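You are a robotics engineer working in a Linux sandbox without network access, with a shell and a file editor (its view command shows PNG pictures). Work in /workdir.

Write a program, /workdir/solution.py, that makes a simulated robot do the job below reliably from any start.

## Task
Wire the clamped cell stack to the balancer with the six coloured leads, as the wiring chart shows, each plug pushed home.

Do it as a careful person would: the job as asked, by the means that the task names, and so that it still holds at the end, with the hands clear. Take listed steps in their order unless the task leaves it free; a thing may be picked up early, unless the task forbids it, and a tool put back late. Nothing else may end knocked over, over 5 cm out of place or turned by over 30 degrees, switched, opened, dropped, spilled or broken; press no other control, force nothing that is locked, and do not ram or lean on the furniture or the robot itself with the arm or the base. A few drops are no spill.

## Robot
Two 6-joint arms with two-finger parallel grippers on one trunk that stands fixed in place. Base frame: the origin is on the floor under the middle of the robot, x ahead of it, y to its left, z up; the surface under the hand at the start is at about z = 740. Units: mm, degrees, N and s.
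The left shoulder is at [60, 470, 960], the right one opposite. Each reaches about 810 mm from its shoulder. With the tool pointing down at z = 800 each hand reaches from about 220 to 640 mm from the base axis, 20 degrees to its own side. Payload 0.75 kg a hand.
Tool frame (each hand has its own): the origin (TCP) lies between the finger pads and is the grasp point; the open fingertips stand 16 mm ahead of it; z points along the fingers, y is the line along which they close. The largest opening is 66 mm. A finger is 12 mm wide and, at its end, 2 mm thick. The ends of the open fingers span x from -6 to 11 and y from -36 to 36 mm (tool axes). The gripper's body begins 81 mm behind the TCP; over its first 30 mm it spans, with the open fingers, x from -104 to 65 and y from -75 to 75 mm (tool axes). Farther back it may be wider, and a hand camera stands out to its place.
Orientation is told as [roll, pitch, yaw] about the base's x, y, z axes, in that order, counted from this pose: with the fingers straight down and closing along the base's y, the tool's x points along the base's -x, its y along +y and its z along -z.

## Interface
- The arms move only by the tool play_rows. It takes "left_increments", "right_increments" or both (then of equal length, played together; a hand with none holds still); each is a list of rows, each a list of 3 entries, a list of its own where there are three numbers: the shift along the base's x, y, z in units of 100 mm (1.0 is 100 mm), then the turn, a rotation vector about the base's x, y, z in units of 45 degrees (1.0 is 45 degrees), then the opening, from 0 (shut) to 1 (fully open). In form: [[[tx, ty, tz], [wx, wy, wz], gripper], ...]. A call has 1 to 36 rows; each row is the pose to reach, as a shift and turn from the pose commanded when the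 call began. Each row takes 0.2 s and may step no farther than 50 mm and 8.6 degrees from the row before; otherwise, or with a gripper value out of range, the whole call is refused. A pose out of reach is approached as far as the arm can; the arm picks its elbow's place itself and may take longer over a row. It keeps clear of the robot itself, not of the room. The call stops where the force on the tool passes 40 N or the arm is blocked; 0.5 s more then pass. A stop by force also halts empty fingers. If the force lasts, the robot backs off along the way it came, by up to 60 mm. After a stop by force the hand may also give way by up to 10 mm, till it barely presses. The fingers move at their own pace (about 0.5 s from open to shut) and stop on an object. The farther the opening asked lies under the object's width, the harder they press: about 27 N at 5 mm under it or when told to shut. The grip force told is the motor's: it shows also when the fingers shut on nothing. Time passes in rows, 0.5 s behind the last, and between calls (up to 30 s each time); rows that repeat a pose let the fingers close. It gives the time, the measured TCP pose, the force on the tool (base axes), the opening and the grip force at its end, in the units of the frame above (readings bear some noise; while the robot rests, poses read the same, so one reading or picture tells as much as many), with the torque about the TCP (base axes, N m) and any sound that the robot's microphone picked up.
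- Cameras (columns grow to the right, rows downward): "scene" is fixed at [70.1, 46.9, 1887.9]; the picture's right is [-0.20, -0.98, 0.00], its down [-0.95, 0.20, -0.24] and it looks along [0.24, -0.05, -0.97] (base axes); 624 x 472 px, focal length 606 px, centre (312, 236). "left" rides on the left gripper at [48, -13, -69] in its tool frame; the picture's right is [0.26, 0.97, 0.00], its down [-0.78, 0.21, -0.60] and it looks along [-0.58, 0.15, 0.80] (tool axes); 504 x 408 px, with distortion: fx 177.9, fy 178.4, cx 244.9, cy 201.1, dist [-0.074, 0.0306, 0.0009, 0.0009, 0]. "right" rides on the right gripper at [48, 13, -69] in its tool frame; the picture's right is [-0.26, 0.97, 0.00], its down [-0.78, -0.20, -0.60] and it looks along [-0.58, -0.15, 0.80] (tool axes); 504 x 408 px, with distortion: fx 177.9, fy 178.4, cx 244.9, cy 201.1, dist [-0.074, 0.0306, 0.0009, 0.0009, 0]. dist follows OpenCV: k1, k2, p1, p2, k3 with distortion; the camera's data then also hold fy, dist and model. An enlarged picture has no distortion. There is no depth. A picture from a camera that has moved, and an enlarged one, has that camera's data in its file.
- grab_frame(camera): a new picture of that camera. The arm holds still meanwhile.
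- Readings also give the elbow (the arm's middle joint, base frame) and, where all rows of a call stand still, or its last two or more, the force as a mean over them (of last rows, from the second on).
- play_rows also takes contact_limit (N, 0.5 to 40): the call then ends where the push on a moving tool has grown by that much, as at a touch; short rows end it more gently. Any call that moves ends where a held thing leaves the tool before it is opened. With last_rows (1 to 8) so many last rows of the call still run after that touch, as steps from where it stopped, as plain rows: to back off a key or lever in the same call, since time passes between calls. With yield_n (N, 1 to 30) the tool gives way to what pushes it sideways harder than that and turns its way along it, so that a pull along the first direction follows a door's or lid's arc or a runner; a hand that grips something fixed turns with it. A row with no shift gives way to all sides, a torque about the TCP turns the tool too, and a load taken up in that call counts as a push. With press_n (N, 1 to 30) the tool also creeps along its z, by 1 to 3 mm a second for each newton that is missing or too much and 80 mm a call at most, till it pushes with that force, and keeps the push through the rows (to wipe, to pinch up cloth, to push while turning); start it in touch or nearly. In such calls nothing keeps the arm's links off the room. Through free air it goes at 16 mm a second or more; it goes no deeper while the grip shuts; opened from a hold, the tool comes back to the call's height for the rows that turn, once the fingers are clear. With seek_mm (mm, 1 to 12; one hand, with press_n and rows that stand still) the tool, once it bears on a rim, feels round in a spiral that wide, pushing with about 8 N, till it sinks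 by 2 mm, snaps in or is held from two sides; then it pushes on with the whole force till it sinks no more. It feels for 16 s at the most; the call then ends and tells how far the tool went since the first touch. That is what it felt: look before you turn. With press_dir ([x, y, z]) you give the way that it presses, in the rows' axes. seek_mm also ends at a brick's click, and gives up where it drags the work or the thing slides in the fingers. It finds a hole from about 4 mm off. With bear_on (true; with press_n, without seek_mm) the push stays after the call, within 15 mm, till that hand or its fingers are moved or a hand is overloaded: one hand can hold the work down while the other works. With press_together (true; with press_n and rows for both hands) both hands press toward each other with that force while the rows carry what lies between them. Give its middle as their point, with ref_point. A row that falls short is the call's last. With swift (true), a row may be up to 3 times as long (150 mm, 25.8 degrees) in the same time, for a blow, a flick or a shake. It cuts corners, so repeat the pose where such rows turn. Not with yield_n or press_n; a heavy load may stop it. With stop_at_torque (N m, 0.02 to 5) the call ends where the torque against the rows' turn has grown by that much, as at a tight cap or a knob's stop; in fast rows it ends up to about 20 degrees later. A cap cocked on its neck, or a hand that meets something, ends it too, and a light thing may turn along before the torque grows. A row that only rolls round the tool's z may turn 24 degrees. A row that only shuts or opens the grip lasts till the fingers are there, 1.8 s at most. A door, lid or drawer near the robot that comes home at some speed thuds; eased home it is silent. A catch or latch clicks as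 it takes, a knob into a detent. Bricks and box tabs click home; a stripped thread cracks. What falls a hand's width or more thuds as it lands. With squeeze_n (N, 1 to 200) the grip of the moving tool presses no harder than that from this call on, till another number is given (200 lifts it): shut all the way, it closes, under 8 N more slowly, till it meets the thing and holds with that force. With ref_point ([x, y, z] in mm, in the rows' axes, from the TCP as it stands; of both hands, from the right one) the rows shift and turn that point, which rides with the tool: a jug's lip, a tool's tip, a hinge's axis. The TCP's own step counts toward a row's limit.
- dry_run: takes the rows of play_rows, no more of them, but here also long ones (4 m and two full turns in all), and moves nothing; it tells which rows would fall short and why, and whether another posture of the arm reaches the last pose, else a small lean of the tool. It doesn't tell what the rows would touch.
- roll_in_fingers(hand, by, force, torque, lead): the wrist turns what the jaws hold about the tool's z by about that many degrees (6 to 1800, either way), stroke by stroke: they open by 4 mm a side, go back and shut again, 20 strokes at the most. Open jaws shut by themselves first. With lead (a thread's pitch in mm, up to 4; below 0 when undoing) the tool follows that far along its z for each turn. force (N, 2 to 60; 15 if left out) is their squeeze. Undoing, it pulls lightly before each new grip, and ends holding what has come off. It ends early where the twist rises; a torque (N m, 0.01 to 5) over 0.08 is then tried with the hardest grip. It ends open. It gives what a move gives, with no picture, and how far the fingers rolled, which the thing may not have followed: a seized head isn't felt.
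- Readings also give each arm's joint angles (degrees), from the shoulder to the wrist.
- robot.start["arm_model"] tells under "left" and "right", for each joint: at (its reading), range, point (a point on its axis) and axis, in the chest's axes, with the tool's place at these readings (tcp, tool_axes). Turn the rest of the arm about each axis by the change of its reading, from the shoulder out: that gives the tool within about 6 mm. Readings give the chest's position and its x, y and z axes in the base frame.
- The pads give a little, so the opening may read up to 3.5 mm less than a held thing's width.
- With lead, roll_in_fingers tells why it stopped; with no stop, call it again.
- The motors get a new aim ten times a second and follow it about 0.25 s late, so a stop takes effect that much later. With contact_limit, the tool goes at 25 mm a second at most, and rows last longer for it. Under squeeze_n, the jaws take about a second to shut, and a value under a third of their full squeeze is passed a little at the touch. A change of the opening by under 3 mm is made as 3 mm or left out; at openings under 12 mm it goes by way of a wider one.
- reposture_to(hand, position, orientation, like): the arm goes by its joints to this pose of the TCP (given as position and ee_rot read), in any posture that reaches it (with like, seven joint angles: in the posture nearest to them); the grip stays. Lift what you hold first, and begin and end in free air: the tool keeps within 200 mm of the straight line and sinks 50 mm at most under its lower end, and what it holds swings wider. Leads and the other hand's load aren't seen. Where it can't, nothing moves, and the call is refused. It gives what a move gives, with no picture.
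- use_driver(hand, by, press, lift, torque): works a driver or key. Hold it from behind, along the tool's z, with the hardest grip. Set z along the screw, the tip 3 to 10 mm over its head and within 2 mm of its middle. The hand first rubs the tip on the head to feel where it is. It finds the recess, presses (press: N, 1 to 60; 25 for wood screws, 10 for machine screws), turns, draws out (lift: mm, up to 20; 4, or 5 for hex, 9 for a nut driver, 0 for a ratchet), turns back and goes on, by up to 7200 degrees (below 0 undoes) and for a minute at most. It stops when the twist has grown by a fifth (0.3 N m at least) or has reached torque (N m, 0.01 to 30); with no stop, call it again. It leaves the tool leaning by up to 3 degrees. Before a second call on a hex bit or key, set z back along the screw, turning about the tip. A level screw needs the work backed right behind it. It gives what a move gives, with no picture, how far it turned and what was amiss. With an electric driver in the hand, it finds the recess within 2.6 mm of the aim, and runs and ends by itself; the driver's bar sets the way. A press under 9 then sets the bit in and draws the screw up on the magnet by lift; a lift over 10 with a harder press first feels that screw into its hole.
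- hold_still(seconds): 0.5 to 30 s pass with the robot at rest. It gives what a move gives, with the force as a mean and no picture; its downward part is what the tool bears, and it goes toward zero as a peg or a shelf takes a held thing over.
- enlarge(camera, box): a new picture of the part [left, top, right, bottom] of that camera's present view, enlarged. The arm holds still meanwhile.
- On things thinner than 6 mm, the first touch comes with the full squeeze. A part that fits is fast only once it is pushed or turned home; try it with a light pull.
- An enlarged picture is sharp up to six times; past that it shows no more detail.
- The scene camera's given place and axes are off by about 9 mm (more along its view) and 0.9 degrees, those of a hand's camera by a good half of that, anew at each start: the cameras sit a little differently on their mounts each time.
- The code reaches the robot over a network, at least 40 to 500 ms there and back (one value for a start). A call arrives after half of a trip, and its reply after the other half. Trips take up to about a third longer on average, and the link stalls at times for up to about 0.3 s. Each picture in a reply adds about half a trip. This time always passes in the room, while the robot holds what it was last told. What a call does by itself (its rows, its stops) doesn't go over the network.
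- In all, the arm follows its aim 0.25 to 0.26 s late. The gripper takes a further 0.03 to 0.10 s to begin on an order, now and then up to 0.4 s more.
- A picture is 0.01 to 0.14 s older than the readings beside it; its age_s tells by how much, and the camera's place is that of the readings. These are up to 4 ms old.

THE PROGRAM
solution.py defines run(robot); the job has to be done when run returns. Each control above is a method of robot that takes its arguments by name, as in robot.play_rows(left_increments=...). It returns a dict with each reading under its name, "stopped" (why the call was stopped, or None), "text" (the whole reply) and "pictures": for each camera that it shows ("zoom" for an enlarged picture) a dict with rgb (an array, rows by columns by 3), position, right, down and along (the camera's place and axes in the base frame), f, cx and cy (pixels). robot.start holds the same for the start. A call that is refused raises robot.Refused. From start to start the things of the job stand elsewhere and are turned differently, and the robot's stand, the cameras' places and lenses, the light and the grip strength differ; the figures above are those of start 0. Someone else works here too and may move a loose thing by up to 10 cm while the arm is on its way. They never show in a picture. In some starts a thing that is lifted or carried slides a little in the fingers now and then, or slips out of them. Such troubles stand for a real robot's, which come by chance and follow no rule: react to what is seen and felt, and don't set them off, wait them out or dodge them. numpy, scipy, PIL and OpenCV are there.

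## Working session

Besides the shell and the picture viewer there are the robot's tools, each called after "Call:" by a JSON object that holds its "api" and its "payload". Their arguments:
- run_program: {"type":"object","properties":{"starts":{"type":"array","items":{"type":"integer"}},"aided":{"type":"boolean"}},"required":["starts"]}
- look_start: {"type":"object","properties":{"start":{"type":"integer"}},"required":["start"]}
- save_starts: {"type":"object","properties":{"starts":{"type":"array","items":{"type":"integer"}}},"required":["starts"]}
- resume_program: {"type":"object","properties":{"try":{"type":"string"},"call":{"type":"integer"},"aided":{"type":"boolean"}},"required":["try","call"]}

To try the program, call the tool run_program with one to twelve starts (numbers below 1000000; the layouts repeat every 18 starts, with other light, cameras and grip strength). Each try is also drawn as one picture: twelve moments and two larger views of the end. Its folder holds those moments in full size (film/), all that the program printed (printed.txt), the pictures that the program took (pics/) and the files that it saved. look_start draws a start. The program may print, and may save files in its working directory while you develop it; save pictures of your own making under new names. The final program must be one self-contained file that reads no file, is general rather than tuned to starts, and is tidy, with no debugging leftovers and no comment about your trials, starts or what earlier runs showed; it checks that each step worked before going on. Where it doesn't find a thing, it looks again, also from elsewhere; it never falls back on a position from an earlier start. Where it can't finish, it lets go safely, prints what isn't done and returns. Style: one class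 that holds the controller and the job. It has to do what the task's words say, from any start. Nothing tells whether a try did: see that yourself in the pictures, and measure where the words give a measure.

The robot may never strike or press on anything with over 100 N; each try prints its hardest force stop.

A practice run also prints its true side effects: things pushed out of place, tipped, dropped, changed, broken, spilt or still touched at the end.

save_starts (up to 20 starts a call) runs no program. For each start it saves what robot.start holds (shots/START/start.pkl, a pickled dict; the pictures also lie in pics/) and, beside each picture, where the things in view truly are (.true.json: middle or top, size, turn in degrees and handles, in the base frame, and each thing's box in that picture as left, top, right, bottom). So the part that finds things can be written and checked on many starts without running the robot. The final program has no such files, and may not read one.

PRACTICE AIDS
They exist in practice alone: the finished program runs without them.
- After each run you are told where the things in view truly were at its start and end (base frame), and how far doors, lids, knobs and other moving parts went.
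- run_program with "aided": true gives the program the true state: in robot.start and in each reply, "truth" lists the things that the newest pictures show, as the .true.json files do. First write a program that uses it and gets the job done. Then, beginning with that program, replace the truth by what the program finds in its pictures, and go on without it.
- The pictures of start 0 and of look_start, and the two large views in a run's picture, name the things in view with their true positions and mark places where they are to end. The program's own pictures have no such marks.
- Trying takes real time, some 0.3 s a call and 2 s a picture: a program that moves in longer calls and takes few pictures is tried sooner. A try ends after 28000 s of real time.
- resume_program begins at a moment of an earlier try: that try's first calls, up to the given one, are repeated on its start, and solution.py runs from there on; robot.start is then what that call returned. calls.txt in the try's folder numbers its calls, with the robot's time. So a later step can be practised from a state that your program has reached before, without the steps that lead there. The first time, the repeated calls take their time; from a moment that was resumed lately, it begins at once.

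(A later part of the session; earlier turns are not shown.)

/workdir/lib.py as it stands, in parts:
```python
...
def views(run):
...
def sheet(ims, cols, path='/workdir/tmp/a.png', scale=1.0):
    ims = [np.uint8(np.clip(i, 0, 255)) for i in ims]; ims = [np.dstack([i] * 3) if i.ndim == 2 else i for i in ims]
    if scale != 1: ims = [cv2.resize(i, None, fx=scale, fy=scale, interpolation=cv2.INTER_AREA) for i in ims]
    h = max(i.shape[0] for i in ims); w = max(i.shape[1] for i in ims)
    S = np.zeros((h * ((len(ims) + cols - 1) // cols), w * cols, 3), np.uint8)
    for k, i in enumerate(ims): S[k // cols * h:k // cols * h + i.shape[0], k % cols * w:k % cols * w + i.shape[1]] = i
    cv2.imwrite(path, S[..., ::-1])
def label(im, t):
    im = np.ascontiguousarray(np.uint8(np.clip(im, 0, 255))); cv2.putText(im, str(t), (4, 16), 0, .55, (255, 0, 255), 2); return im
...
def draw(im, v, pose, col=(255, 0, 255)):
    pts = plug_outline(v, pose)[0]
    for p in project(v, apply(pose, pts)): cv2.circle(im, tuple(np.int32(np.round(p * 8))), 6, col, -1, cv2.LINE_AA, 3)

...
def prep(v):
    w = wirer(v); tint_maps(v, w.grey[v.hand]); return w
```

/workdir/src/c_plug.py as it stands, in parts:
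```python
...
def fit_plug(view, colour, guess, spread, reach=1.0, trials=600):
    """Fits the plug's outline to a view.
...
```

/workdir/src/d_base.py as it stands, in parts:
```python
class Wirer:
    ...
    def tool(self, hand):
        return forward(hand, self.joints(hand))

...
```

```bash
cd /workdir; for d in runs/029_*; do echo == $d; cat $d/bench.txt; done
```

```text
== runs/029_start0
right D az-30 SNAP 15:-4.1 [ 0.1 -0.  -4.1] [0.7 0.5 0. ] out [10] lean40.7 corner[-6.1 -0.1  0.4 g 27.3
right B az-30 SNAP 15:-4.7 [ 0.  -0.1 -4.7] [0.6 0.2 0.1] out [10] lean40.6 corner[-5.8 -0.1  0.1 g 26.8
right A az-30 SNAP 15:-4.3 [-0.2 -0.2 -4.3] [ 0.1 -0.   0. ] out [10] lean39.7 corner[-4.8 -0.  -0.5 g 26.7
right C az-30 SNAP 15:-5.5 [ 1.2  0.4 -5.5] [ 1.6 -0.7  0.1] out [10] lean39.6 corner[-4.7 -0.1 -0.5 g 27.5
right E az-30 SNAP 15:-5.6 [ 0.6 -0.2 -5.6] [1.  0.5 0.1] out [10] lean40.2 corner[-3.7  0.1  0.1 g 26.7
left D az60 SNAP 15:-5.0 [ 0.  -0.9 -5. ] [-0.6  0.2  0.1] out [10] lean39.4 corner[-9.  -0.  -1.1 g 26.8
left A az60 SNAP 15:-0.9 18:-4.9 [ 0.2 -0.8 -4.9] [-0.7 -0.1 -0.1] out [10] lean39.7 corner[-8.9  0.  -1.  g 26.7
left C az60 SNAP 15:-5.7 [-0.1 -1.4 -5.7] [-1.  -0.7 -0. ] out [10] lean40.3 corner[-9.5  0.1 -0.5 g 26.4
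left B az180 SNAP 15:-7.0 [ 1.6 -0.3 -7. ] [-0.1 -0.5 -0.1] out [15] lean43.1 corner[-9.4 -0.3  0.1 g 26.2
left E az60 SNAP 15:-7.3 [-0.1 -1.8 -7.3] [-0.6 -0.1  0.1] out [15] lean45.0 corner[-9.1  0.1 -0.1 g 27.2
right A az-30 SNAP 15:-4.2 [ 0.1  0.3 -4.2] [ 0.1 -0.  -0.1] out [10] lean41.0 corner[-3.6  0.1  0.6 g 27.0
right C az-30 SNAP 15:-5.4 [ 1.2  0.2 -5.4] [ 1.8 -0.5  0.1] out [10] lean41.0 corner[-3.9  0.   0.6 g 27.1
right B az-30 SNAP 15:-4.6 [ 0.3  0.  -4.6] [0.7 0.3 0.1] out [10] lean41.4 corner[-2.6  0.4  1.1 g 26.7
right D az-30 SNAP 15:-4.4 [ 0.4  0.2 -4.4] [0.4 0.3 0.3] out [10] lean42.1 corner[-3.9  0.1  1.7 g 26.6
right E az-30 SNAP 15:-5.2 [ 0.6  0.1 -5.2] [ 0.7  0.4 -0.5] out [10] lean41.4 corner[-2.7  0.4  1.1 g 27.6
left D az75 SNAP 15:-5.2 [ 0.3 -1.2 -5.2] [-0.6  0.2  0.1] out [10] lean47.0 corner[-9.4 -0.   0.3 g 27.0
left C az75 SNAP 15:-5.4 [ 0.2 -1.4 -5.4] [-1.1 -0.6 -0.1] out [10] lean51.6 corner[-8.8 -0.2  0.6 g 27.3
left A az135 ---- 15:-1.0 18:-1.7 21:-1.9 24:-1.9 27:-3.6 [ 3.3 -3.7 -3.6] [-2.4 -2.   0. ] out [15] lean58.0 corner[-9.3 -0.3  2.4 g 26.9
left B az120 SNAP 15:-4.8 [ 0.7 -1.2 -4.8] [-0.3 -0.6  0.1] out [15] lean55.3 corner[-4.3 -0.2 -2.3 g 27.0
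left E az120 SNAP 15:-1.9 18:-3.8 21:-11.9 [  1.6  -2.7 -11.9] [-1.3 -1.   0.1] out [10] lean57.0 corner[ 1.6 -0.2 -8.2 g 19.3
== runs/029_start13
right C az-60 SNAP 15:-3.4 18:-4.2 21:-5.6 24:-8.0 [ 3.  -4.1 -8. ] [-1.8 -1.4  1.7] out [10] lean46.5 corner[-4.6  0.2  0.4 g 31.2
left A az165 SNAP 15:-1.5 18:-5.6 [ 1.2 -0.8 -5.6] [-0.7 -0.9  0.1] out [15] lean42.9 corner[-8.  -0.  -0.9 g 30.5
left D az165 SNAP 15:-4.3 [ 0.8 -0.4 -4.3] [-0.1 -0.4  0.3] out [15] lean47.2 corner[-8.1  0.1 -0.2 g 31.2
left E az135 SNAP 15:-2.9 18:-7.8 [ 2.8 -2.9 -7.8] [-1.1 -1.1  0.1] out [20] lean47.8 corner[-5.9 -0.8 -1.5 g 31.3
left C az165 SNAP 15:-5.7 [ 2.2 -0.8 -5.7] [-1.3 -1.9 -0.4] out [15] lean49.0 corner[-7.7 -0.   1.2 g 30.1
left B az120 ---- 15:-3.0 18:-3.2 21:-3.0 24:-4.1 27:-5.4 [ 4.7 -6.5 -5.4] [-4.9 -3.2  0.8] out [15] lean54.9 corner[-6.9  0.1  2.2 g 31.1
left D az135 SNAP 15:-5.3 [ 1.2 -1.1 -5.3] [-0.4 -0.1  0.1] out [15] lean55.3 corner[-5.7 -0.2  3.3 g 31.4
left A az135 ---- 15:-1.2 18:-1.4 21:-1.6 24:-1.8 27:-2.3 [ 3.8 -3.4 -2.3] [-2.8 -2.4  0.2] out [15] lean55.2 corner[-4.9 -0.1  0.9 g 31.4
left E az135 SNAP 15:-2.1 18:-6.9 [ 2.6 -2.4 -6.9] [-1.3 -1.   0.4] out [10] lean53.0 corner[-0.1 -0.2 -4.2 g 24.6
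== runs/029_start2
right A az-45 SNAP 15:-1.0 18:-1.5 21:-1.7 24:-5.5 [ 0.2  0.3 -5.5] [1.1 0.  0.2] out [10] lean38.5 corner[-5.6 -0.3  1.5 g 33.1
left B az90 SNAP 15:-6.9 [ 0.4 -3.  -6.9] [-1.  -0.2  0.1] out [15] lean39.9 corner[-11.9  -0.1    g 33.0
left D az90 SNAP 15:-2.2 18:-3.3 21:-4.7 24:-6.8 [ 1.1 -2.4 -6.8] [-1.2 -0.7  0.3] out [15] lean44.0 corner[-11.3  -0.     g 32.9
left C az120 SNAP 15:-7.7 [ 1.8 -3.  -7.7] [-1.8 -1.2 -0.7] out [20] lean47.9 corner[-10.8  -0.     g 33.6
left A az90 SNAP 15:-2.0 18:-6.7 [-0.1 -2.1 -6.7] [-1.2 -0.3 -0.2] out [15] lean41.3 corner[-8.5 -0.1  1.  g 33.4
left E az90 SNAP 15:-6.3 [ 0.4 -2.9 -6.3] [-0.6 -0.1 -0.3] out [15] lean45.0 corner[-7.9 -0.1  1.7 g 32.7
right E az-45 SNAP 15:-5.9 [-0.2  0.8 -5.9] [ 1.1  0.2 -0.3] out [10] lean37.6 corner[-5.6 -0.2  1.5 g 32.8
right C az-45 SNAP 15:-6.4 [ 0.3  0.4 -6.4] [1.3 0.1 0. ] out [10] lean35.9 corner[-5.2 -0.1  1.6 g 33.2
left E az120 SNAP 15:-2.8 18:-7.6 [ 2.3 -3.3 -7.6] [-1.6 -1.3 -0. ] out [15] lean48.4 corner[-7.9 -0.2  2.5 g 32.9
left D az120 ---- 15:-1.3 18:-1.5 21:-2.1 24:-2.9 27:-4.6 [ 2.2 -2.9 -4.6] [-1.3 -1.  -0.2] out [15] lean50.9 corner[-5.3 -0.2  1.1 g 33.2
left B az120 SNAP 15:-1.3 18:-4.8 [ 1.2 -1.8 -4.8] [-1.2 -0.7 -0.2] out [15] lean53.5 corner[-3.6 -0.2  2.  g 33.4
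left C az120 SNAP 15:-5.8 [-0.1  0.9 -5.8] [-1.4 -0.9 -0.3] out [10] lean52.5 corner[ 1.6 -0.2 -5.7 g 25.2
== runs/029_start3
right B az-45 SNAP 15:-1.0 18:-1.4 21:-1.7 24:-2.6 27:-7.3 [ 0.1  1.6 -7.3] [1.8 0.1 0.1] out [15] lean42.7 corner[-4.5  0.2 -0.2 g 33.2
right A az-60 ---- 15:-0.2 18:-0.4 21:-0.8 24:-0.9 27:-1.2 [ 0.5  0.3 -1.2] [ 2.  -0.7  0.4] out [10] lean38.5 corner[-3.2  0.6 -0.9 g 33.6
right D az-60 SNAP 15:-0.5 18:-1.5 21:-1.8 24:-5.6 [ 0.3  0.7 -5.6] [ 0.6 -0.1  0. ] out [10] lean40.6 corner[-3.6  0.7 -0.4 g 33.5
right C az-60 SNAP 15:-6.2 [ 0.4  0.8 -6.2] [ 1.2 -0.5 -0. ] out [10] lean40.4 corner[-4.5  0.5 -0.1 g 33.3
right E az-60 SNAP 15:-6.1 [-0.2  0.9 -6.1] [ 0.9 -0.1 -0.1] out [10] lean37.7 corner[-3.1  0.8 -0.4 g 32.7
left D az-165 SNAP 15:-0.9 18:-5.9 [ 1.1 -0.2 -5.9] [-0.3 -0.1  0.1] out [10] lean41.2 corner[-9.6  0.   1.1 g 32.4
left A az60 SNAP 15:-0.1 18:-0.2 21:-0.4 24:-1.1 27:-5.6 [ 0.2 -2.  -5.7] [-2.8 -0.8 -0.3] out [10] lean39.3 corner[-9.2  0.5  0.5 g 33.0
left C az-165 SNAP 15:-7.1 [ 1.9  0.3 -7.1] [-0.7 -1.2 -0.4] out [15] lean39.9 corner[-9.9  0.1  0.8 g 33.4
left B az60 SNAP 15:-5.8 [ 0.2 -0.8 -5.8] [-0.3  0.2  0.1] out [10] lean40.6 corner[-8.6  0.5  0.2 g 32.7
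left E az-165 SNAP 15:-7.1 [ 2.1 -0.  -7.1] [ 0.4 -0.9 -0.2] out [10] lean43.3 corner[-9.9  0.1 -0.1 g 32.9
right D az-60 SNAP 15:-0.8 18:-5.6 [ 0.1  0.7 -5.6] [ 0.1 -0.1 -0.1] out [10] lean37.3 corner[-5.9  0.   0.8 g 32.7
right E az-60 SNAP 15:-6.5 [-0.3  1.4 -6.5] [ 1.5 -0.1 -0.6] out [10] lean36.6 corner[-5.1  0.1  0.4 g 33.3
right C az-60 SNAP 15:-6.8 [-0.5  1.3 -6.8] [ 1.9 -0.4  0.1] out [10] lean34.7 corner[-5.1  0.1  0.6 g 32.8
right A az-60 ---- 15:-0.5 18:-0.8 21:-0.9 24:-0.9 27:-0.9 [ 0.1  0.6 -0.9] [ 2.4 -0.9  0.4] out [10] lean33.0 corner[-5.5  0.1  0.8 g 33.1
right B az-60 SNAP 15:-4.2 [ 0.1  0.5 -4.2] [0.7 0.1 0.3] out [10] lean32.1 corner[-5.1  0.   0.8 g 33.1
left A az-165 SNAP 15:-0.7 18:-4.8 [ 0.2  0.1 -4.9] [-0.5 -0.7 -0. ] out [10] lean42.6 corner[-9.9  0.1  0.  g 32.4
left D az-165 SNAP 15:-5.5 [ 1.1 -0.4 -5.5] [-0.1 -0.5  0. ] out [10] lean41.8 corner[-9.9  0.  -0.1 g 32.9
left C az-165 SNAP 15:-6.5 [ 1.9  0.4 -6.5] [-0.2 -1.3 -0.6] out [10] lean40.1 corner[-9.7  0.1 -0.2 g 33.4
left E az60 SNAP 15:-5.7 [-0.3 -1.5 -5.7] [-0.3 -0.2 -0. ] out [10] lean33.2 corner[-9.4  0.3 -1.3 g 33.2
left B az-165 SNAP 15:-5.8 [ 1.1 -0.3 -5.8] [-0.  -0.5 -0.2] out [10] lean39.2 corner[-10.1   0.1  - g 32.6
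== runs/029_start4
right E az150 SNAP 15:-6.8 [ 2.3 -0.1 -6.8] [ 0.1 -0.8 -0.2] out [10] lean43.4 corner[-5.7 -0.4  2.8 g 32.5
right B az150 SNAP 15:-1.1 18:-1.4 21:-5.9 [ 1.6 -0.2 -5.9] [ 0.2 -1.4 -0.3] out [10] lean42.5 corner[-5.7 -0.6  3.  g 33.2
right C az150 SNAP 15:-5.8 [ 1.6 -0.4 -5.8] [ 0.9 -1.1 -0.5] out [10] lean41.0 corner[-5.6 -0.6  3.1 g 32.6
right D az150 SNAP 15:-1.1 18:-2.1 21:-6.3 [ 1.4 -0.1 -6.3] [ 0.2 -0.7 -0. ] out [10] lean40.6 corner[-5.6 -0.6  3.5 g 32.6
right A az150 ---- 15:-0.1 18:-0.1 21:-0.3 24:-0.4 27:-1.4 [ 1.6 -0.1 -1.4] [ 0.7 -2.8 -0.8] out [10] lean39.3 corner[-6.  -0.6  3.7 g 33.1
left C az75 SNAP 15:-6.9 [ 0.  -1.4 -6.9] [-1.  -1.1  0.1] out [15] lean41.3 corner[-8.4 -0.7  1.2 g 32.9
left B az180 SNAP 15:-7.0 [ 1.6 -1.  -7. ] [ 0.1 -0.9 -0.3] out [15] lean44.5 corner[-8.8 -0.7  1.6 g 32.7
left E az180 SNAP 15:-5.9 [ 2.   0.  -5.9] [ 0.3 -0.9 -0.1] out [15] lean47.1 corner[-8.5 -0.4  2.1 g 33.2
left D az90 SNAP 15:-6.8 [ 0.7 -1.9 -6.8] [-0.5 -0.1 -0. ] out [15] lean50.9 corner[-8.  -0.5  2.3 g 32.9
left A az135 ---- 15:-2.8 18:-3.1 21:-3.5 24:-4.0 27:-4.7 [ 3.8 -3.7 -4.7] [-2.6 -2.9  0.3] out [15] lean54.0 corner[-7.3 -0.5  2.2 g 32.9
right A az150 ---- 15:-0.1 18:-0.2 21:-0.2 24:-0.4 27:-0.7 [ 1.1  0.2 -0.7] [ 1.2 -2.9 -1. ] out [10] lean38.5 corner[-6.  -0.5  3.9 g 33.0
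left E az90 SNAP 15:-6.9 [ 0.  -2.2 -6.9] [-0.6 -0.3 -0. ] out [10] lean51.6 corner[-4.9 -0.5  3.1 g 32.9
left A az135 SNAP 15:-3.3 18:-7.7 [ 2.5 -2.3 -7.7] [-0.8 -1.   0. ] out [15] lean55.3 corner[-3.9 -0.6  3.3 g 33.2
left B az90 SNAP 15:-5.2 [ 0.3 -1.4 -5.2] [-0.6 -0.3 -0. ] out [10] lean52.1 corner[ 2.3 -0.6 -6.1 g 25.8
== runs/029_start5
right C az-30 SNAP 15:-5.0 [ 0.7  0.1 -5. ] [ 1.5 -0.1 -0.4] out [10] lean39.8 corner[-7.5 -0.3 -0.1 g 32.7
right E az-30 SNAP 15:-4.8 [ 0.4  0.6 -4.8] [ 1.1  0.1 -0.2] out [10] lean40.2 corner[-7.5 -0.2  0.5 g 32.4
right B az-30 SNAP 15:-4.6 [-0.   0.3 -4.6] [0.6 0.3 0.1] out [10] lean40.0 corner[-7.3 -0.3  0.7 g 32.8
right D az-30 SNAP 15:-4.6 [ 0.4  0.3 -4.6] [ 0.7  0.2 -0.2] out [10] lean39.8 corner[-7.5 -0.2  0.7 g 32.7
right A az-30 SNAP 15:-4.5 [ 0.3  0.6 -4.5] [ 0.2  0.  -0.1] out [10] lean40.2 corner[-7.2 -0.3  0.5 g 33.0
left B az60 SNAP 15:-5.2 [ 0.1 -1.  -5.2] [-0.7  0.2  0.1] out [10] lean40.3 corner[-8.9  0.4  0.4 g 32.5
left A az180 SNAP 15:-0.3 18:-1.3 21:-6.2 [ 1.3 -0.8 -6.2] [-0.6 -1.2  0.2] out [15] lean42.4 corner[-8.9  0.3  0.1 g 32.4
left C az60 SNAP 15:-7.1 [-0.  -1.7 -7.1] [-0.9 -0.5 -0.1] out [15] lean45.8 corner[-8.2  0.4 -0.2 g 32.6
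left D az75 SNAP 15:-5.8 [ 0.  -1.3 -5.8] [-0.5  0.  -0.1] out [15] lean47.1 corner[-8.9  0.2  0.4 g 32.7
left E az75 SNAP 15:-4.9 [-0.2 -2.  -4.9] [-0.4 -0.1 -0.2] out [10] lean48.8 corner[-9.   0.1  0.8 g 33.2
right D az-30 SNAP 15:-4.6 [ 0.1  0.1 -4.6] [ 0.4  0.4 -0. ] out [10] lean39.6 corner[-7.3 -0.2  0.5 g 32.9
right E az-30 SNAP 15:-5.1 [-0.2  0.9 -5.1] [ 0.9  0.4 -0.1] out [10] lean39.7 corner[-7.1 -0.3  0.3 g 33.0
right A az-30 SNAP 15:-4.5 [ 0.   0.  -4.5] [-0.   0.1 -0.2] out [10] lean39.1 corner[-7.3 -0.2  0.6 g 33.3
right B az-30 SNAP 15:-4.6 [-0.2  0.1 -4.6] [0.7 0.4 0.2] out [10] lean39.2 corner[-7.4 -0.2  0.6 g 33.5
right C az-30 SNAP 15:-5.3 [ 0.3  0.8 -5.3] [1.4 0.  0.3] out [10] lean38.8 corner[-7.1 -0.3  0.4 g 33.0
left D az165 SNAP 15:-5.0 [ 0.9 -0.3 -5. ] [-0.2 -0.4  0.2] out [10] lean51.8 corner[-9.6  0.4  1.5 g 32.8
left B az75 SNAP 15:-5.5 [ 0.2 -1.3 -5.5] [-0.3 -0.   0.2] out [10] lean52.7 corner[-9.3  0.4  1.2 g 32.9
left E az120 SNAP 15:-3.3 18:-6.4 [ 1.7 -3.4 -6.4] [-1.4 -0.9 -0.5] out [15] lean57.8 corner[-9.2  0.2  1.7 g 33.1
left A az120 ---- 15:-0.3 18:-0.4 21:-0.7 24:-0.9 27:-1.3 [ 1.4 -2.  -1.3] [-1.7 -1.1  0. ] out [15] lean61.8 corner[-6.5  0.1  0.8 g 32.5
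left C az120 SNAP 15:-4.6 [ 1.2 -2.2 -4.6] [-1.6 -0.8 -0. ] out [15] lean68.7 corner[-2.   0.  -3.9 g 33.3
== runs/029_start6
right D az-60 SNAP 15:-1.1 18:-5.5 [ 0.   0.2 -5.5] [0.2 0.1 0.1] out [10] lean44.3 corner[-3.3  0.3  1.4 g 31.9
right B az-60 SNAP 15:-4.3 [ 0.5  0.1 -4.3] [0.7 0.1 0.1] out [10] lean44.3 corner[-3.3  0.4  1.1 g 31.9
right E az-60 SNAP 15:-4.9 [ 0.3  0.5 -4.9] [ 1.  -0.1 -0.5] out [10] lean44.0 corner[-3.4  0.2  1.2 g 32.2
right C az-60 SNAP 15:-5.2 [ 0.5  0.8 -5.2] [ 1.  -0.7 -0.1] out [10] lean42.8 corner[-3.2  0.3  1.2 g 32.2
left E az105 SNAP 15:-2.9 18:-7.0 [ 1.1 -3.5 -7. ] [-1.2 -1.  -0.1] out [15] lean41.9 corner[-10.8   0.1  - g 32.3
left C az135 SNAP 15:-3.3 18:-8.0 [ 2.  -2.3 -8. ] [-1.5 -1.  -0.5] out [15] lean45.9 corner[-10.    0.1    g 32.5
left B az120 ---- 15:-1.3 18:-1.2 21:-1.6 24:-2.8 27:-5.1 [ 4.7 -8.3 -5.1] [-5.5 -3.   0. ] out [15] lean51.0 corner[-10.2   0.3    g 31.5
left D az120 SNAP 15:-7.4 [ 1.3 -1.7 -7.4] [-0.5 -0.4 -0.2] out [15] lean51.4 corner[-10.5   0.2    g 32.0
left A az120 ---- 15:-0.3 18:-0.5 21:-0.8 24:-1.2 27:-1.5 [ 1.5 -2.2 -1.5] [-2.5 -1.7 -0.1] out [15] lean54.0 corner[-9.6 -0.   7.4 g 31.6
right D az-60 SNAP 15:-4.4 [-0.   0.3 -4.4] [0.5 0.1 0.1] out [10] lean41.8 corner[-2.9  0.3  1.2 g 32.3
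right C az-60 SNAP 15:-7.0 [ 0.   1.1 -7. ] [ 1.3 -0.2  0.3] out [10] lean41.6 corner[-2.8  0.3  1.  g 32.2
right A az-60 SNAP 15:-4.2 [ 0.2  0.3 -4.2] [ 0.2  0.  -0. ] out [10] lean40.0 corner[-2.5  0.4  1.1 g 31.7
right B az-60 SNAP 15:-4.5 [ 0.2  0.1 -4.5] [0.7 0.1 0. ] out [10] lean40.0 corner[-2.8  0.3  1.2 g 31.8
right E az-60 SNAP 15:-4.4 [ 0.2  0.2 -4.4] [ 0.9 -0.1 -0.3] out [10] lean39.9 corner[-2.7  0.2  1.1 g 31.5
left E az135 SNAP 15:-4.2 18:-6.7 [ 2.5 -2.1 -6.7] [-0.9 -1.2  0.3] out [20] lean57.8 corner[-8.9 -0.   8.  g 32.1
left B az120 ---- 15:-1.2 18:-1.0 21:-1.2 24:-1.5 27:-1.9 [ 2.2 -3.2 -1.9] [-4.1 -2.2  0.8] out [10] lean60.8 corner[-6.6 -0.   6.9 g 31.9
== runs/029_start9
right D az-45 SNAP 15:-4.7 [ 0.1  0.4 -4.7] [ 0.3  0.3 -0. ] out [10] lean38.6 corner[-5.4 -0.2  2.6 g 30.7
right E az-45 SNAP 15:-5.0 [-0.7  0.7 -5. ] [ 0.8  0.2 -0.4] out [10] lean38.6 corner[-5.5 -0.1  2.5 g 29.7
right C az-45 SNAP 15:-5.9 [ 0.2  0.6 -5.9] [0.8 0.  0.2] out [10] lean37.0 corner[-5.5  0.1  2.9 g 30.3
left D az75 SNAP 15:-6.1 [ 0.1 -1.8 -6.1] [-0.6  0.2 -0.1] out [15] lean41.0 corner[-7.7  0.1 -0.2 g 29.8
left E az180 SNAP 15:-6.1 [ 2.1 -0.1 -6.1] [ 0.4 -0.7 -0.3] out [15] lean43.7 corner[-8.  -0.3 -0.  g 30.2
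left B az165 SNAP 15:-6.4 [ 1.8 -0.7 -6.4] [-0.4 -0.5  0.1] out [15] lean48.4 corner[-7.7  0.2  0.5 g 29.7
left A az120 ---- 15:-1.3 18:-1.6 21:-1.7 24:-2.0 27:-3.4 [ 3.1 -3.8 -3.4] [-3.6 -2.4  0.1] out [15] lean52.2 corner[-7.1  0.1  0.5 g 30.2
left C az120 SNAP 15:-5.2 [ 0.6 -1.2 -5.2] [-1.5 -1.4 -0.5] out [15] lean54.5 corner[-3.7 -0.   1.6 g 30.1
right E az-45 SNAP 15:-4.9 [ 0.3  0.7 -4.9] [ 1.1  0.3 -0.7] out [10] lean35.1 corner[-4.   0.2  3.1 g 30.0
left E az120 SNAP 15:-1.3 18:-6.2 [ 1.3 -2.1 -6.2] [-0.7 -0.3  0. ] out [15] lean57.2 corner[-2.2 -0.1  1.3 g 30.3
left A az120 ---- 15:-0.1 18:-1.3 21:-4.6 24:-6.1 27:-7.7 [ 4.5 -6.3 -7.7] [-3.6 -2.3 -0. ] out [10] lean56.8 corner[ 4.9 -0.2 -8.9 g 23.1
```

```bash
cd /workdir && cat lg.sh; grep -c . runs/029_start13/out.txt; grep -n "STOP\|thread\|MARK" runs/029_start13/out.txt | cut -c1-200 | head -40
```

```text
#!/bin/bash
# lg.sh RUN [lo hi]: condensed log
awk -v lo=${2:-0} -v hi=${3:-99999} '{ if (match($0, /\[[0-9]+/)) n = substr($0, RSTART + 1, RLENGTH - 1) + 0; if ($1 == "thread") n = last; last = n; if (n >= lo && n <= hi) print }' runs/$1/out.txt | grep -v "approach\|press\[\|meeting_point\|offer\[" | grep -v "check_hold.*True\|sight_socket.*\*" | cut -c1-${W:-150} | sed 's/stopped in row//; s/the force on the tool passed its limit/FORCE/; s/(the readings.*//'
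216
34:MARK both call 173 t 222.3
43:   thread 5 True az-60 q[  21.   45.   80.   46.   73. -124.] tip [ -0.6   1.8 -12.3] tilt [0.3 1.3]
51:   thread 5 False az-60 q[  23.   37.   79.   38.   74. -113.] tip [ 0.4 -0.9 43.6] tilt [0.4 0.4]
58:   thread 5 False az-60 q[  23.   38.   78.   37.   76. -112.] tip [ 1.6 -0.7 47.9] tilt [ 0.2 -0. ]
65:   thread 5 False az-60 q[  23.   38.   78.   37.   75. -112.] tip [ 1.4  1.  46.8] tilt [0.2 0.2]
72:   thread 5 False az-60 q[  23.   38.   78.   37.   75. -113.] tip [-0.3  0.4 42.5] tilt [-0.2  0.1]
84:   thread B4 True az165 q[ 62.  40.  75. -54.  43.  83.] tip [  0.9   0.  -12.1] tilt [ 1.1 -0.5]
87:   [233] STOP stopped in row 13 (left hand): the force on the tool passed its limit at 40 N (the readings are from after the
98:   thread B4 True az165 q[ 60.  40.  72. -44.  44.  73.] tip [  0.7  -0.6 -13.1] tilt [ 0.2 -1. ]
111:   thread B4 True az135 q[ 53.  33.  85. -17.  17.  23.] tip [  3.2  -1.9 -12.3] tilt [ 2.  -2.6]
114:   [278] STOP stopped in row 12 (left hand): the force on the tool passed its limit at 40 N (the readings are from after the
125:   thread B4 True az165 q[ 60.  40.  72. -44.  43.  71.] tip [  0.6  -0.1 -12.1] tilt [ 1.8 -0.6]
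138:   thread B4 True az120 q[ 50.  35.  78.   9.  29. -16.] tip [  0.4  -1.3 -10.3] tilt [ 2.2 -2.6]
139:   [321] STOP stopped in row 8 (left hand): the force on the tool passed its limit at 40 N (the readings are from after the 
140:   [322] STOP stopped in row 7 (left hand): the force on the tool passed its limit at 40 N (the readings are from after the 
141:   [323] STOP stopped in row 8 (left hand): the force on the tool passed its limit at 40 N (the readings are from after the 
143:   [325] STOP stopped in row 12 (left hand): the force on the tool passed its limit at 40 N (the readings are from after the
148:   thread 5 False az-60 q[  23.   37.   79.   38.   74. -113.] tip [ 0.3  0.3 44.5] tilt [-0.3  0.5]
155:   thread 5 False az-60 q[  23.   37.   79.   38.   73. -113.] tip [ 3.5 -0.4 43.6] tilt [0.5 0.1]
162:   thread 5 False az-60 q[  23.   37.   79.   38.   74. -114.] tip [ 1.3 -1.  44. ] tilt [ 0.2 -0.1]
169:   thread 5 False az-60 q[  23.   37.   79.   38.   74. -114.] tip [-0.  -1.1 43.6] tilt [-0.   0.1]
176:   thread 5 False az-60 q[  23.   38.   79.   38.   75. -114.] tip [-1.2  0.3 44.2] tilt [-0.1  0.1]
188:   thread B4 True az135 q[ 53.  36.  76. -10.  32.  14.] tip [  1.3  -1.  -12. ] tilt [ 1.6 -0.9]
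201:   thread B4 True az135 q[53. 36. 77. -8. 32. 12.] tip [  0.5  -0.4 -11.2] tilt [ 1.3 -0.9]
212:   thread B4 True az135 q[ 53.  33.  83. -12.  24.  15.] tip [  1.7  -2.1 -11. ] tilt [ 3.1 -2.8]
215:   [414] STOP stopped in row 17 (left hand): the held thing left the tool; the commanded pose is now the measured one
```

```bash
cd /workdir && for s in 2 6 4 9; do echo == $s; grep "STOP\|thread.*False" runs/029_start$s/out.txt | cut -c1-160 | head -24; done
```

```text
== 2
   thread 5 False az-45 q[  16.   45.   83.   44.   87. -138.] tip [-1.1 -1.  -1.5] tilt [-1.1  2.5]
   thread 5 False az-45 q[  17.   45.   84.   44.   86. -138.] tip [-2.  -0.3 -1.4] tilt [0.3 2.1]
   thread 5 False az-45 q[  17.   45.   83.   43.   86. -138.] tip [-2.  -1.7 -1.7] tilt [0.2 1.2]
   thread 5 False az-45 q[  17.   46.   82.   44.   87. -135.] tip [-1.5 -0.9 -1.7] tilt [-0.   0.4]
   [227] STOP stopped in row 12 (left hand): the force on the tool passed its limit at 40 N (the readings are from after the
   [253] STOP stopped in row 12 (left hand): the force on the tool passed its limit at 40 N (the readings are from after the
   [272] STOP stopped in row 12 (left hand): the force on the tool passed its limit at 40 N (the readings are from after the
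   [294] STOP stopped in row 12 (left hand): the force on the tool passed its limit at 40 N (the readings are from after the
   [319] STOP stopped in row 13 (left hand): the force on the tool passed its limit at 40 N (the readings are from after the
   thread 5 False az-45 q[  17.   46.   82.   44.   87. -137.] tip [-2.6 -1.4 -1.6] tilt [0.  0.8]
   thread 5 False az-45 q[  17.   45.   83.   43.   86. -137.] tip [-1.3 -0.3 -1.6] tilt [1.1 0.7]
   thread 5 False az-45 q[  17.   46.   82.   44.   88. -137.] tip [-1.   0.1 -1.6] tilt [1.  0.9]
   [513] STOP stopped in row 17 (left hand): the held thing left the tool; the commanded pose is now the measured one
== 6
   thread 5 False az-60 q[  15.   44.   81.   45.   78. -126.] tip [-2.  -0.3 -0.7] tilt [0.1 1.2]
   [217] STOP stopped in row 12 (left hand): the force on the tool passed its limit at 40 N (the readings are from after the
   [243] STOP stopped in row 12 (left hand): the force on the tool passed its limit at 40 N (the readings are from after the
   [264] STOP stopped in row 9 (left hand): the force on the tool passed its limit at 40 N (the readings are from after the 
   [265] STOP stopped in row 7 (left hand): the force on the tool passed its limit at 42 N (the readings are from after the 
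   [266] STOP stopped in row 7 (left hand): the force on the tool passed its limit at 42 N (the readings are from after the 
   [267] STOP stopped in row 7 (left hand): the force on the tool passed its limit at 42 N (the readings are from after the 
   [269] STOP stopped in row 5 (left hand): the force on the tool passed its limit at 42 N (the readings are from after the 
   [287] STOP stopped in row 12 (left hand): the force on the tool passed its limit at 40 N (the readings are from after the
   [311] STOP stopped in row 12 (left hand): the force on the tool passed its limit at 40 N (the readings are from after the
   [446] STOP stopped in row 5 (left hand): the force on the tool passed its limit at 40 N (the readings are from after the 
   [467] STOP stopped in row 17 (left hand): the force on the tool passed its limit at 40 N (the readings are from after the
   [468] STOP stopped in row 8 (left hand): the force on the tool passed its limit at 40 N (the readings are from after the 
   [469] STOP stopped in row 8 (left hand): the force on the tool passed its limit at 41 N (the readings are from after the 
   [470] STOP stopped in row 7 (left hand): the force on the tool passed its limit at 42 N (the readings are from after the 
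   thread B4 False az120 q[52. 50. 39.  4. 64. -8.] tip [-0.8  0.1 41.8] tilt [-0.2  0.1]
   thread B4 False az120 q[52. 49. 39.  4. 64. -8.] tip [-0.8  1.5 43.6] tilt [-0.1  0.1]
   thread B4 False az135 q[54. 49. 38. -5. 64. 10.] tip [ 2.8  0.5 46.1] tilt [ 0.5 -0.4]
== 4
   [256] STOP stopped in row 13 (left hand): the force on the tool passed its limit at 40 N (the readings are from after the
   [321] STOP stopped in row 12 (left hand): the force on the tool passed its limit at 40 N (the readings are from after the
   thread 5 False az150 q[ 61.  43.  77. -56.  73. 113.] tip [-2.4  0.3 46.1] tilt [-0.4 -0.2]
   thread 5 False az150 q[ 61.  43.  77. -57.  72. 115.] tip [ 1.7  1.1 46.5] tilt [0.4 0.6]
   thread 5 False az150 q[ 61.  43.  77. -57.  72. 115.] tip [ 1.  -0.8 44.6] tilt [0.2 0.2]
   thread 5 False az150 q[ 61.  43.  78. -57.  72. 114.] tip [-0.  -1.5 43.6] tilt [-0.3 -0.4]
   [422] STOP stopped in row 12 (left hand): the held thing left the tool; the commanded pose is now the measured one
== 9
   thread 5 False az-45 q[  22.   46.   80.   46.   83. -132.] tip [-0.8  0.3 -0.7] tilt [ 1.  -0.1]
   thread 5 False az-45 q[  22.   48.   78.   47.   86. -132.] tip [-1.  -0.1 -0.7] tilt [-0.3  1.1]
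   thread 5 False az-45 q[  21.   44.   76.   48.   91. -128.] tip [ 2.7  0.7 47.3] tilt [0.3 0.1]
   thread 5 False az-45 q[  21.   43.   78.   48.   90. -128.] tip [ 0.2  0.1 45.7] tilt [0.1 0.3]
   thread 5 False az-45 q[  21.   43.   78.   48.   89. -128.] tip [ 0.4 -0.1 45.7] tilt [0.3 0.1]
   thread 5 False az-45 q[  21.   43.   78.   48.   89. -128.] tip [ 0.3 -0.2 45.8] tilt [ 0.3 -0. ]
   [399] STOP stopped in row 17 (left hand): the held thing left the tool; the commanded pose is now the measured one
```

```bash
cd /workdir && cat show.py lib.py m22.py; sed -n 44,60p runs/029_start13/out.txt | cut -c1-200
```

```text
# show.py RUN n1 n2 ... : views with the held plug (next state) and sockets drawn
from lib import *
run = sys.argv[1]; V = views(run); ims = []
want = [int(a) for a in sys.argv[2:] if a.isdigit()]; opt = dict(a.split('=') for a in sys.argv[2:] if '=' in a)
for v in V:
    if v.n in want or ('tag' in opt and opt['tag'] in v.tag and int(opt.get('lo', 0)) <= v.n <= int(opt.get('hi', 9999))):
        w = wirer(v); im = v.rgb.copy(); L = w.held[v.hand]
        if opt.get('draw', '1') == '1' and w.grey:
            tint_maps(v, w.grey[v.hand])
            if L:
                pose, b, p = fit_plug(v, L.colour, v.tool @ L.pose, (1.2, 3, 2, 1.5, .5, 2)); draw(im, v, pose)
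                cv2.putText(im, '%.2f %.2f' % (b, p), (4, 40), 0, .55, (255, 0, 255), 2)
            if 'thread' in v.tag:
                s = min(SOCKETS, key=lambda s: np.linalg.norm(w.socket(s) - v.target)); m = w.sight_socket(v, s)
                for a in range(0, 360, 15):
                    for r in (DISC_RADIUS, 2): cv2.circle(im, tuple(np.int32(project(v, m + r * heading(a)) * 8)), 6, (0, 255, 255), -1, cv2.LINE_AA, 3)
        ims.append(label(im, '%d %s' % (v.n, v.tag.split('<')[0])))
sheet(ims, int(opt.get('cols', 3)), scale=float(opt.get('s', 1)))
print(len(ims))
import pickle, sys, glob
src = ''.join(open(f).read() for f in sorted(glob.glob('/workdir/src/[a-h]_*.py')))
exec(src)
np.set_printoptions(precision=2, suppress=True, linewidth=220)
def views(run):
    out = []
    with open('/workdir/runs/%s/views.pkl' % run, 'rb') as f:
        while True:
            try: d = pickle.load(f)
            except EOFError: break
            v = SimpleNamespace(**d); v.rgb = v.image; v.image = np.float32(v.image)
            v.free = np.unpackbits(v.free)[:v.image.shape[0] * v.image.shape[1]].reshape(v.image.shape[:2]) > 0
            out.append(v)
    return out
def wirer(v):
    w = Wirer.__new__(Wirer); vars(w).update(pickle.loads(v.state)); return w
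def sheet(ims, cols, path='/workdir/tmp/a.png', scale=1.0):
    ims = [np.uint8(np.clip(i, 0, 255)) for i in ims]; ims = [np.dstack([i] * 3) if i.ndim == 2 else i for i in ims]
    if scale != 1: ims = [cv2.resize(i, None, fx=scale, fy=scale, interpolation=cv2.INTER_AREA) for i in ims]
    h = max(i.shape[0] for i in ims); w = max(i.shape[1] for i in ims)
    S = np.zeros((h * ((len(ims) + cols - 1) // cols), w * cols, 3), np.uint8)
    for k, i in enumerate(ims): S[k // cols * h:k // cols * h + i.shape[0], k % cols * w:k % cols * w + i.shape[1]] = i
    cv2.imwrite(path, S[..., ::-1])
def label(im, t):
    im = np.ascontiguousarray(np.uint8(np.clip(im, 0, 255))); cv2.putText(im, str(t), (4, 16), 0, .55, (255, 0, 255), 2); return im
def outline(v):
    im = v.rgb.copy(); e = v.free ^ ndimage.binary_erosion(v.free, border_value=1); im[e] = (255, 0, 255); return im
def greys(V, w):
    G = {}
    for h in SIDE:
        R = []
        for v in V:
            if v.hand == h and 'calibrate' in v.tag and np.linalg.norm(v.target - w.panel['stack'][:3, 3]) < 40:
                w.place_camera(v); gx, gy = np.mgrid[-40:40:4, -60:60:4]; px = project(v, apply(w.panel['stack'], np.stack([gx, gy, 0 * gx], -1)))
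                R.append(np.median(sample(v.image, px)[visible(v, px)], 0))
        G[h] = np.median(R, 0)
    return G
def draw(im, v, pose, col=(255, 0, 255)):
    pts = plug_outline(v, pose)[0]
    for p in project(v, apply(pose, pts)): cv2.circle(im, tuple(np.int32(np.round(p * 8))), 6, col, -1, cv2.LINE_AA, 3)

def calls(run):
    out = {}
    with open('/workdir/runs/%s/calls.pkl' % run, 'rb') as f:
        while True:
            try: n, k, kw, r = pickle.load(f)
            except EOFError: break
            out[n] = (k, kw, r)
    return out
def prep(v):
    w = wirer(v); tint_maps(v, w.grey[v.hand]); return w
from lib import *
run, h, s, lo, hi = sys.argv[1:4] + [int(a) for a in sys.argv[4:6]]
V = views(run); C = calls(run)
w = wirer([v for v in V if v.n > lo and wirer(v).held[h] is not None][0]); w0 = wirer([v for v in V if v.n <= lo][-1]); L = w.held[h] if w.held[h].colour == w0.held[h].colour and False else w0.held[h]
print(run, h, s)
for n in range(lo, hi + 1):
    k, kw, r = C[n]
    if k == 'enlarge': continue
    w.reading = r; T = w.tool(h) @ L.pose
    print(n, (apply(T, 32 * Z) - w.socket(s)).round(1), 'tilt', np.degrees(T[:2, 2]).round(1), kw.get('press_n', ''), kw.get('press_dir', [''])[-1], 'F', w.force(h).round(0), 'mean', np.round(r.get(h + '_mean force', 0)), 'T', r[h + '_torque'], 'g', r[h + '_gripper_force'], 'snap' in r['text'])
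   [194] heard: snap
[194-195] press['right'] -> None 1 z -19.7 F[-9.2  6.1  5.9]
   [196] heard: pop
[196-196] draw_out['right', '5'] -> True 
[196-197] check_hold['right'] -> True lean53.6 corner[-2.9  0.3  5.3] yaw-0.9 roll1.0 op11.9
[199-199] check_hold['right'] -> False lean53.6 corner[-2.9  0.3  5.3] yaw-0.9 roll1.0 op11.9
[198-199] sight_socket['right', '5'] -> None fmt TypeError("unsupported operand type(s) for -: 'NoneType' and 'float'")
   thread 5 False az-60 q[  23.   37.   79.   38.   74. -113.] tip [ 0.4 -0.9 43.6] tilt [0.4 0.4]
[200-200] check_hold['right'] -> False lean53.6 corner[-2.9  0.3  5.3] yaw-0.9 roll1.0 op11.9
[199-200] sight_socket['right', '5'] -> None fmt TypeError("unsupported operand type(s) for -: 'NoneType' and 'float'")
[200-200] draw_out['right', '5'] -> True 
[200-201] check_hold['right'] -> True lean53.2 corner[-3.5  0.1  5.8] yaw-1.1 roll1.8 op11.9
[204-204] check_hold['right'] -> False lean53.2 corner[-3.5  0.1  5.8] yaw-1.1 roll1.8 op11.9
[203-204] sight_socket['right', '5'] -> None fmt TypeError("unsupported operand type(s) for -: 'NoneType' and 'float'")
   thread 5 False az-60 q[  23.   38.   78.   37.   76. -112.] tip [ 1.6 -0.7 47.9] tilt [ 0.2 -0. ]
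[205-205] check_hold['right'] -> False lean53.2 corner[-3.5  0.1  5.8] yaw-1.1 roll1.8 op11.9
[204-205] sight_socket['right', '5'] -> None fmt TypeError("unsupported operand type(s) for -: 'NoneType' and 'float'")
```

```bash
cd /workdir && sed -n 28,75p runs/029_start2/out.txt | cut -c1-200
```

```text
[117-118] sight_socket['right', '5'] -> * [ 0.  -0.2 -1.5] tip-m [-1.4 -0.3 -0.7]
[118-119] press['right'] -> None 12 z 19.3 F[ 9.2  2.9 -4.8]
[118-119] draw_out['right', '5'] -> True 
[119-120] check_hold['right'] -> True lean38.4 corner[-5.2 -0.1  1.3] yaw0.0 roll0.9 op11.8
[122-122] check_hold['right'] -> True lean38.4 corner[-5.1 -0.   1.2] yaw0.1 roll0.8 op11.8
[121-122] sight_socket['right', '5'] -> * [-0.1 -0.5 -1.5] tip-m [-1.4 -0.5 45.5]
[123-128] approach['right'] -> True err [-1.3 -0.6  4.7]
[129-129] check_hold['right'] -> True lean38.3 corner[-6.  -0.3  1.6] yaw-0.4 roll1.0 op11.8
[128-129] sight_socket['right', '5'] -> * [-0.1 -0.2 -1.2] tip-m [-1.4 -2.2  4.8]
[129-131] approach['right'] -> True err [-0.5  0.1  2.1]
[133-134] press['right'] -> None 12 z -1.4 F[-0.7 -3.5 14.9]
   thread 5 False az-45 q[  17.   45.   84.   44.   86. -138.] tip [-2.  -0.3 -1.4] tilt [0.3 2.1]
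[135-135] check_hold['right'] -> True lean37.9 corner[-4.8 -0.1  1.1] yaw-0.0 roll0.0 op11.8
[134-135] sight_socket['right', '5'] -> * [-0.  -0.2 -1.2] tip-m [-2.6  0.5 -0.5]
[135-136] press['right'] -> None 12 z 20.6 F[ 8.6  2.7 -5.6]
[135-136] draw_out['right', '5'] -> True 
[136-137] check_hold['right'] -> True lean38.4 corner[-5.1 -0.1  1.3] yaw0.0 roll0.9 op11.8
[140-140] check_hold['right'] -> True lean38.6 corner[-5.4 -0.2  1.3] yaw-0.1 roll0.3 op11.8
[139-140] sight_socket['right', '5'] -> * [ 0.1 -0.1 -1.8] tip-m [-1.  -0.3 46.4]
[141-147] approach['right'] -> True err [-0.3 -0.4  3.7]
[148-148] check_hold['right'] -> True lean38.3 corner[-5.5 -0.3  1.5] yaw-0.4 roll0.5 op11.8
[147-148] sight_socket['right', '5'] -> * [-0.1 -0.2 -1.4] tip-m [-0.6 -1.   3.5]
[148-152] approach['right'] -> True err [ 0.1 -0.2  2.3]
[154-155] press['right'] -> None 12 z -1.7 F[-1.9 -3.4 15.1]
   thread 5 False az-45 q[  17.   45.   83.   43.   86. -138.] tip [-2.  -1.7 -1.7] tilt [0.2 1.2]
[156-156] check_hold['right'] -> True lean37.6 corner[-5.1 -0.1  1.2] yaw0.0 roll0.5 op11.8
[155-156] sight_socket['right', '5'] -> * [ 0.2 -0.5 -1.4] tip-m [-2.3 -1.2 -0.5]
[156-157] press['right'] -> None 12 z 20.6 F[ 9.3  2.8 -4.3]
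[156-157] draw_out['right', '5'] -> True 
[157-158] check_hold['right'] -> True lean38.4 corner[-5.2 -0.1  1.3] yaw0.0 roll0.5 op11.8
[160-160] check_hold['right'] -> True lean38.3 corner[-5.1 -0.1  1.2] yaw0.1 roll0.3 op11.8
[159-160] sight_socket['right', '5'] -> * [-0.1 -0.1 -1.5] tip-m [-2.5 -2.1 43.4]
[161-165] approach['right'] -> True err [-0.   0.6  7.9]
[166-166] check_hold['right'] -> True lean38.5 corner[-5.6 -0.3  1.5] yaw-0.2 roll0.4 op11.8
[165-166] sight_socket['right', '5'] -> * [-0.  -0.4 -1.3] tip-m [-0.7  0.   7.9]
[166-174] approach['right'] -> True err [-0.1  0.  -0.2]
[176-177] press['right'] -> None 12 z -12.0 F[ 1.2 -1.6 14.3]
   thread 5 True az-45 q[  16.   46.   84.   44.   84. -139.] tip [  1.5  -1.1 -12. ] tilt [0.9 1.4]
   [181] heard: snap
[181-182] press['right'] -> None 1 z -17.4 F[5.1 2.4 4.5]
   [183] heard: pop
[183-184] press['right'] -> None 12 z 47.0 F[-1.6 -0.5 -5.2]
[183-184] draw_out['right', '5'] -> True 
[184-185] check_hold['right'] -> True lean37.7 corner[-5.1 -0.1  1.1] yaw-1.6 roll0.4 op11.8
[188-188] check_hold['right'] -> True lean37.4 corner[-4.8 -0.1  1. ] yaw-1.5 roll-0.1 op11.8
[187-188] sight_socket['right', '5'] -> * [-0.1 -0.  -1.3] tip-m [ 0.6  1.1 48.1]
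[189-193] approach['right'] -> True err [ 0.9 -0.4  5.9]
[194-194] check_hold['right'] -> True lean37.0 corner[-4.7 -0.1  1. ] yaw-1.6 roll-0.0 op11.8
```

```bash
cd /workdir && python3 - <<'E'
from lib import *
ims=[]
for run,ns in (('029_start13',(197,199,200)),('029_start2',(129,135,156))):
    for v in views(run):
        if v.n in ns:
            w=prep(v); im=v.rgb.copy(); L=w.held[v.hand]
            for reach in (0.4,1,2.5):
                f=fit_plug(v,L.colour,v.tool@L.pose,(1.2,6,1,4,.7,4),reach); print(run,v.n,reach,round(f.body,2),round(f.pin,2),round(f.match,2))
                if f.body>.5 and f.pin>.55 and f.match>.45: break
            draw(im,v,f.pose); ims.append(label(im,v.n))
sheet(ims,3)
E
```

```text
029_start13 197 0.4 0.86 1.0 0.79
029_start13 199 0.4 0.41 1.0 0.86
029_start13 199 1 0.41 1.0 0.86
029_start13 199 2.5 0.41 1.0 0.86
029_start13 200 0.4 0.41 1.0 0.87
029_start13 200 1 0.41 1.0 0.87
029_start13 200 2.5 0.41 1.0 0.87
029_start2 129 0.4 0.67 1.0 0.81
029_start2 135 0.4 0.79 1.0 0.67
029_start2 156 0.4 0.79 1.0 0.72
```

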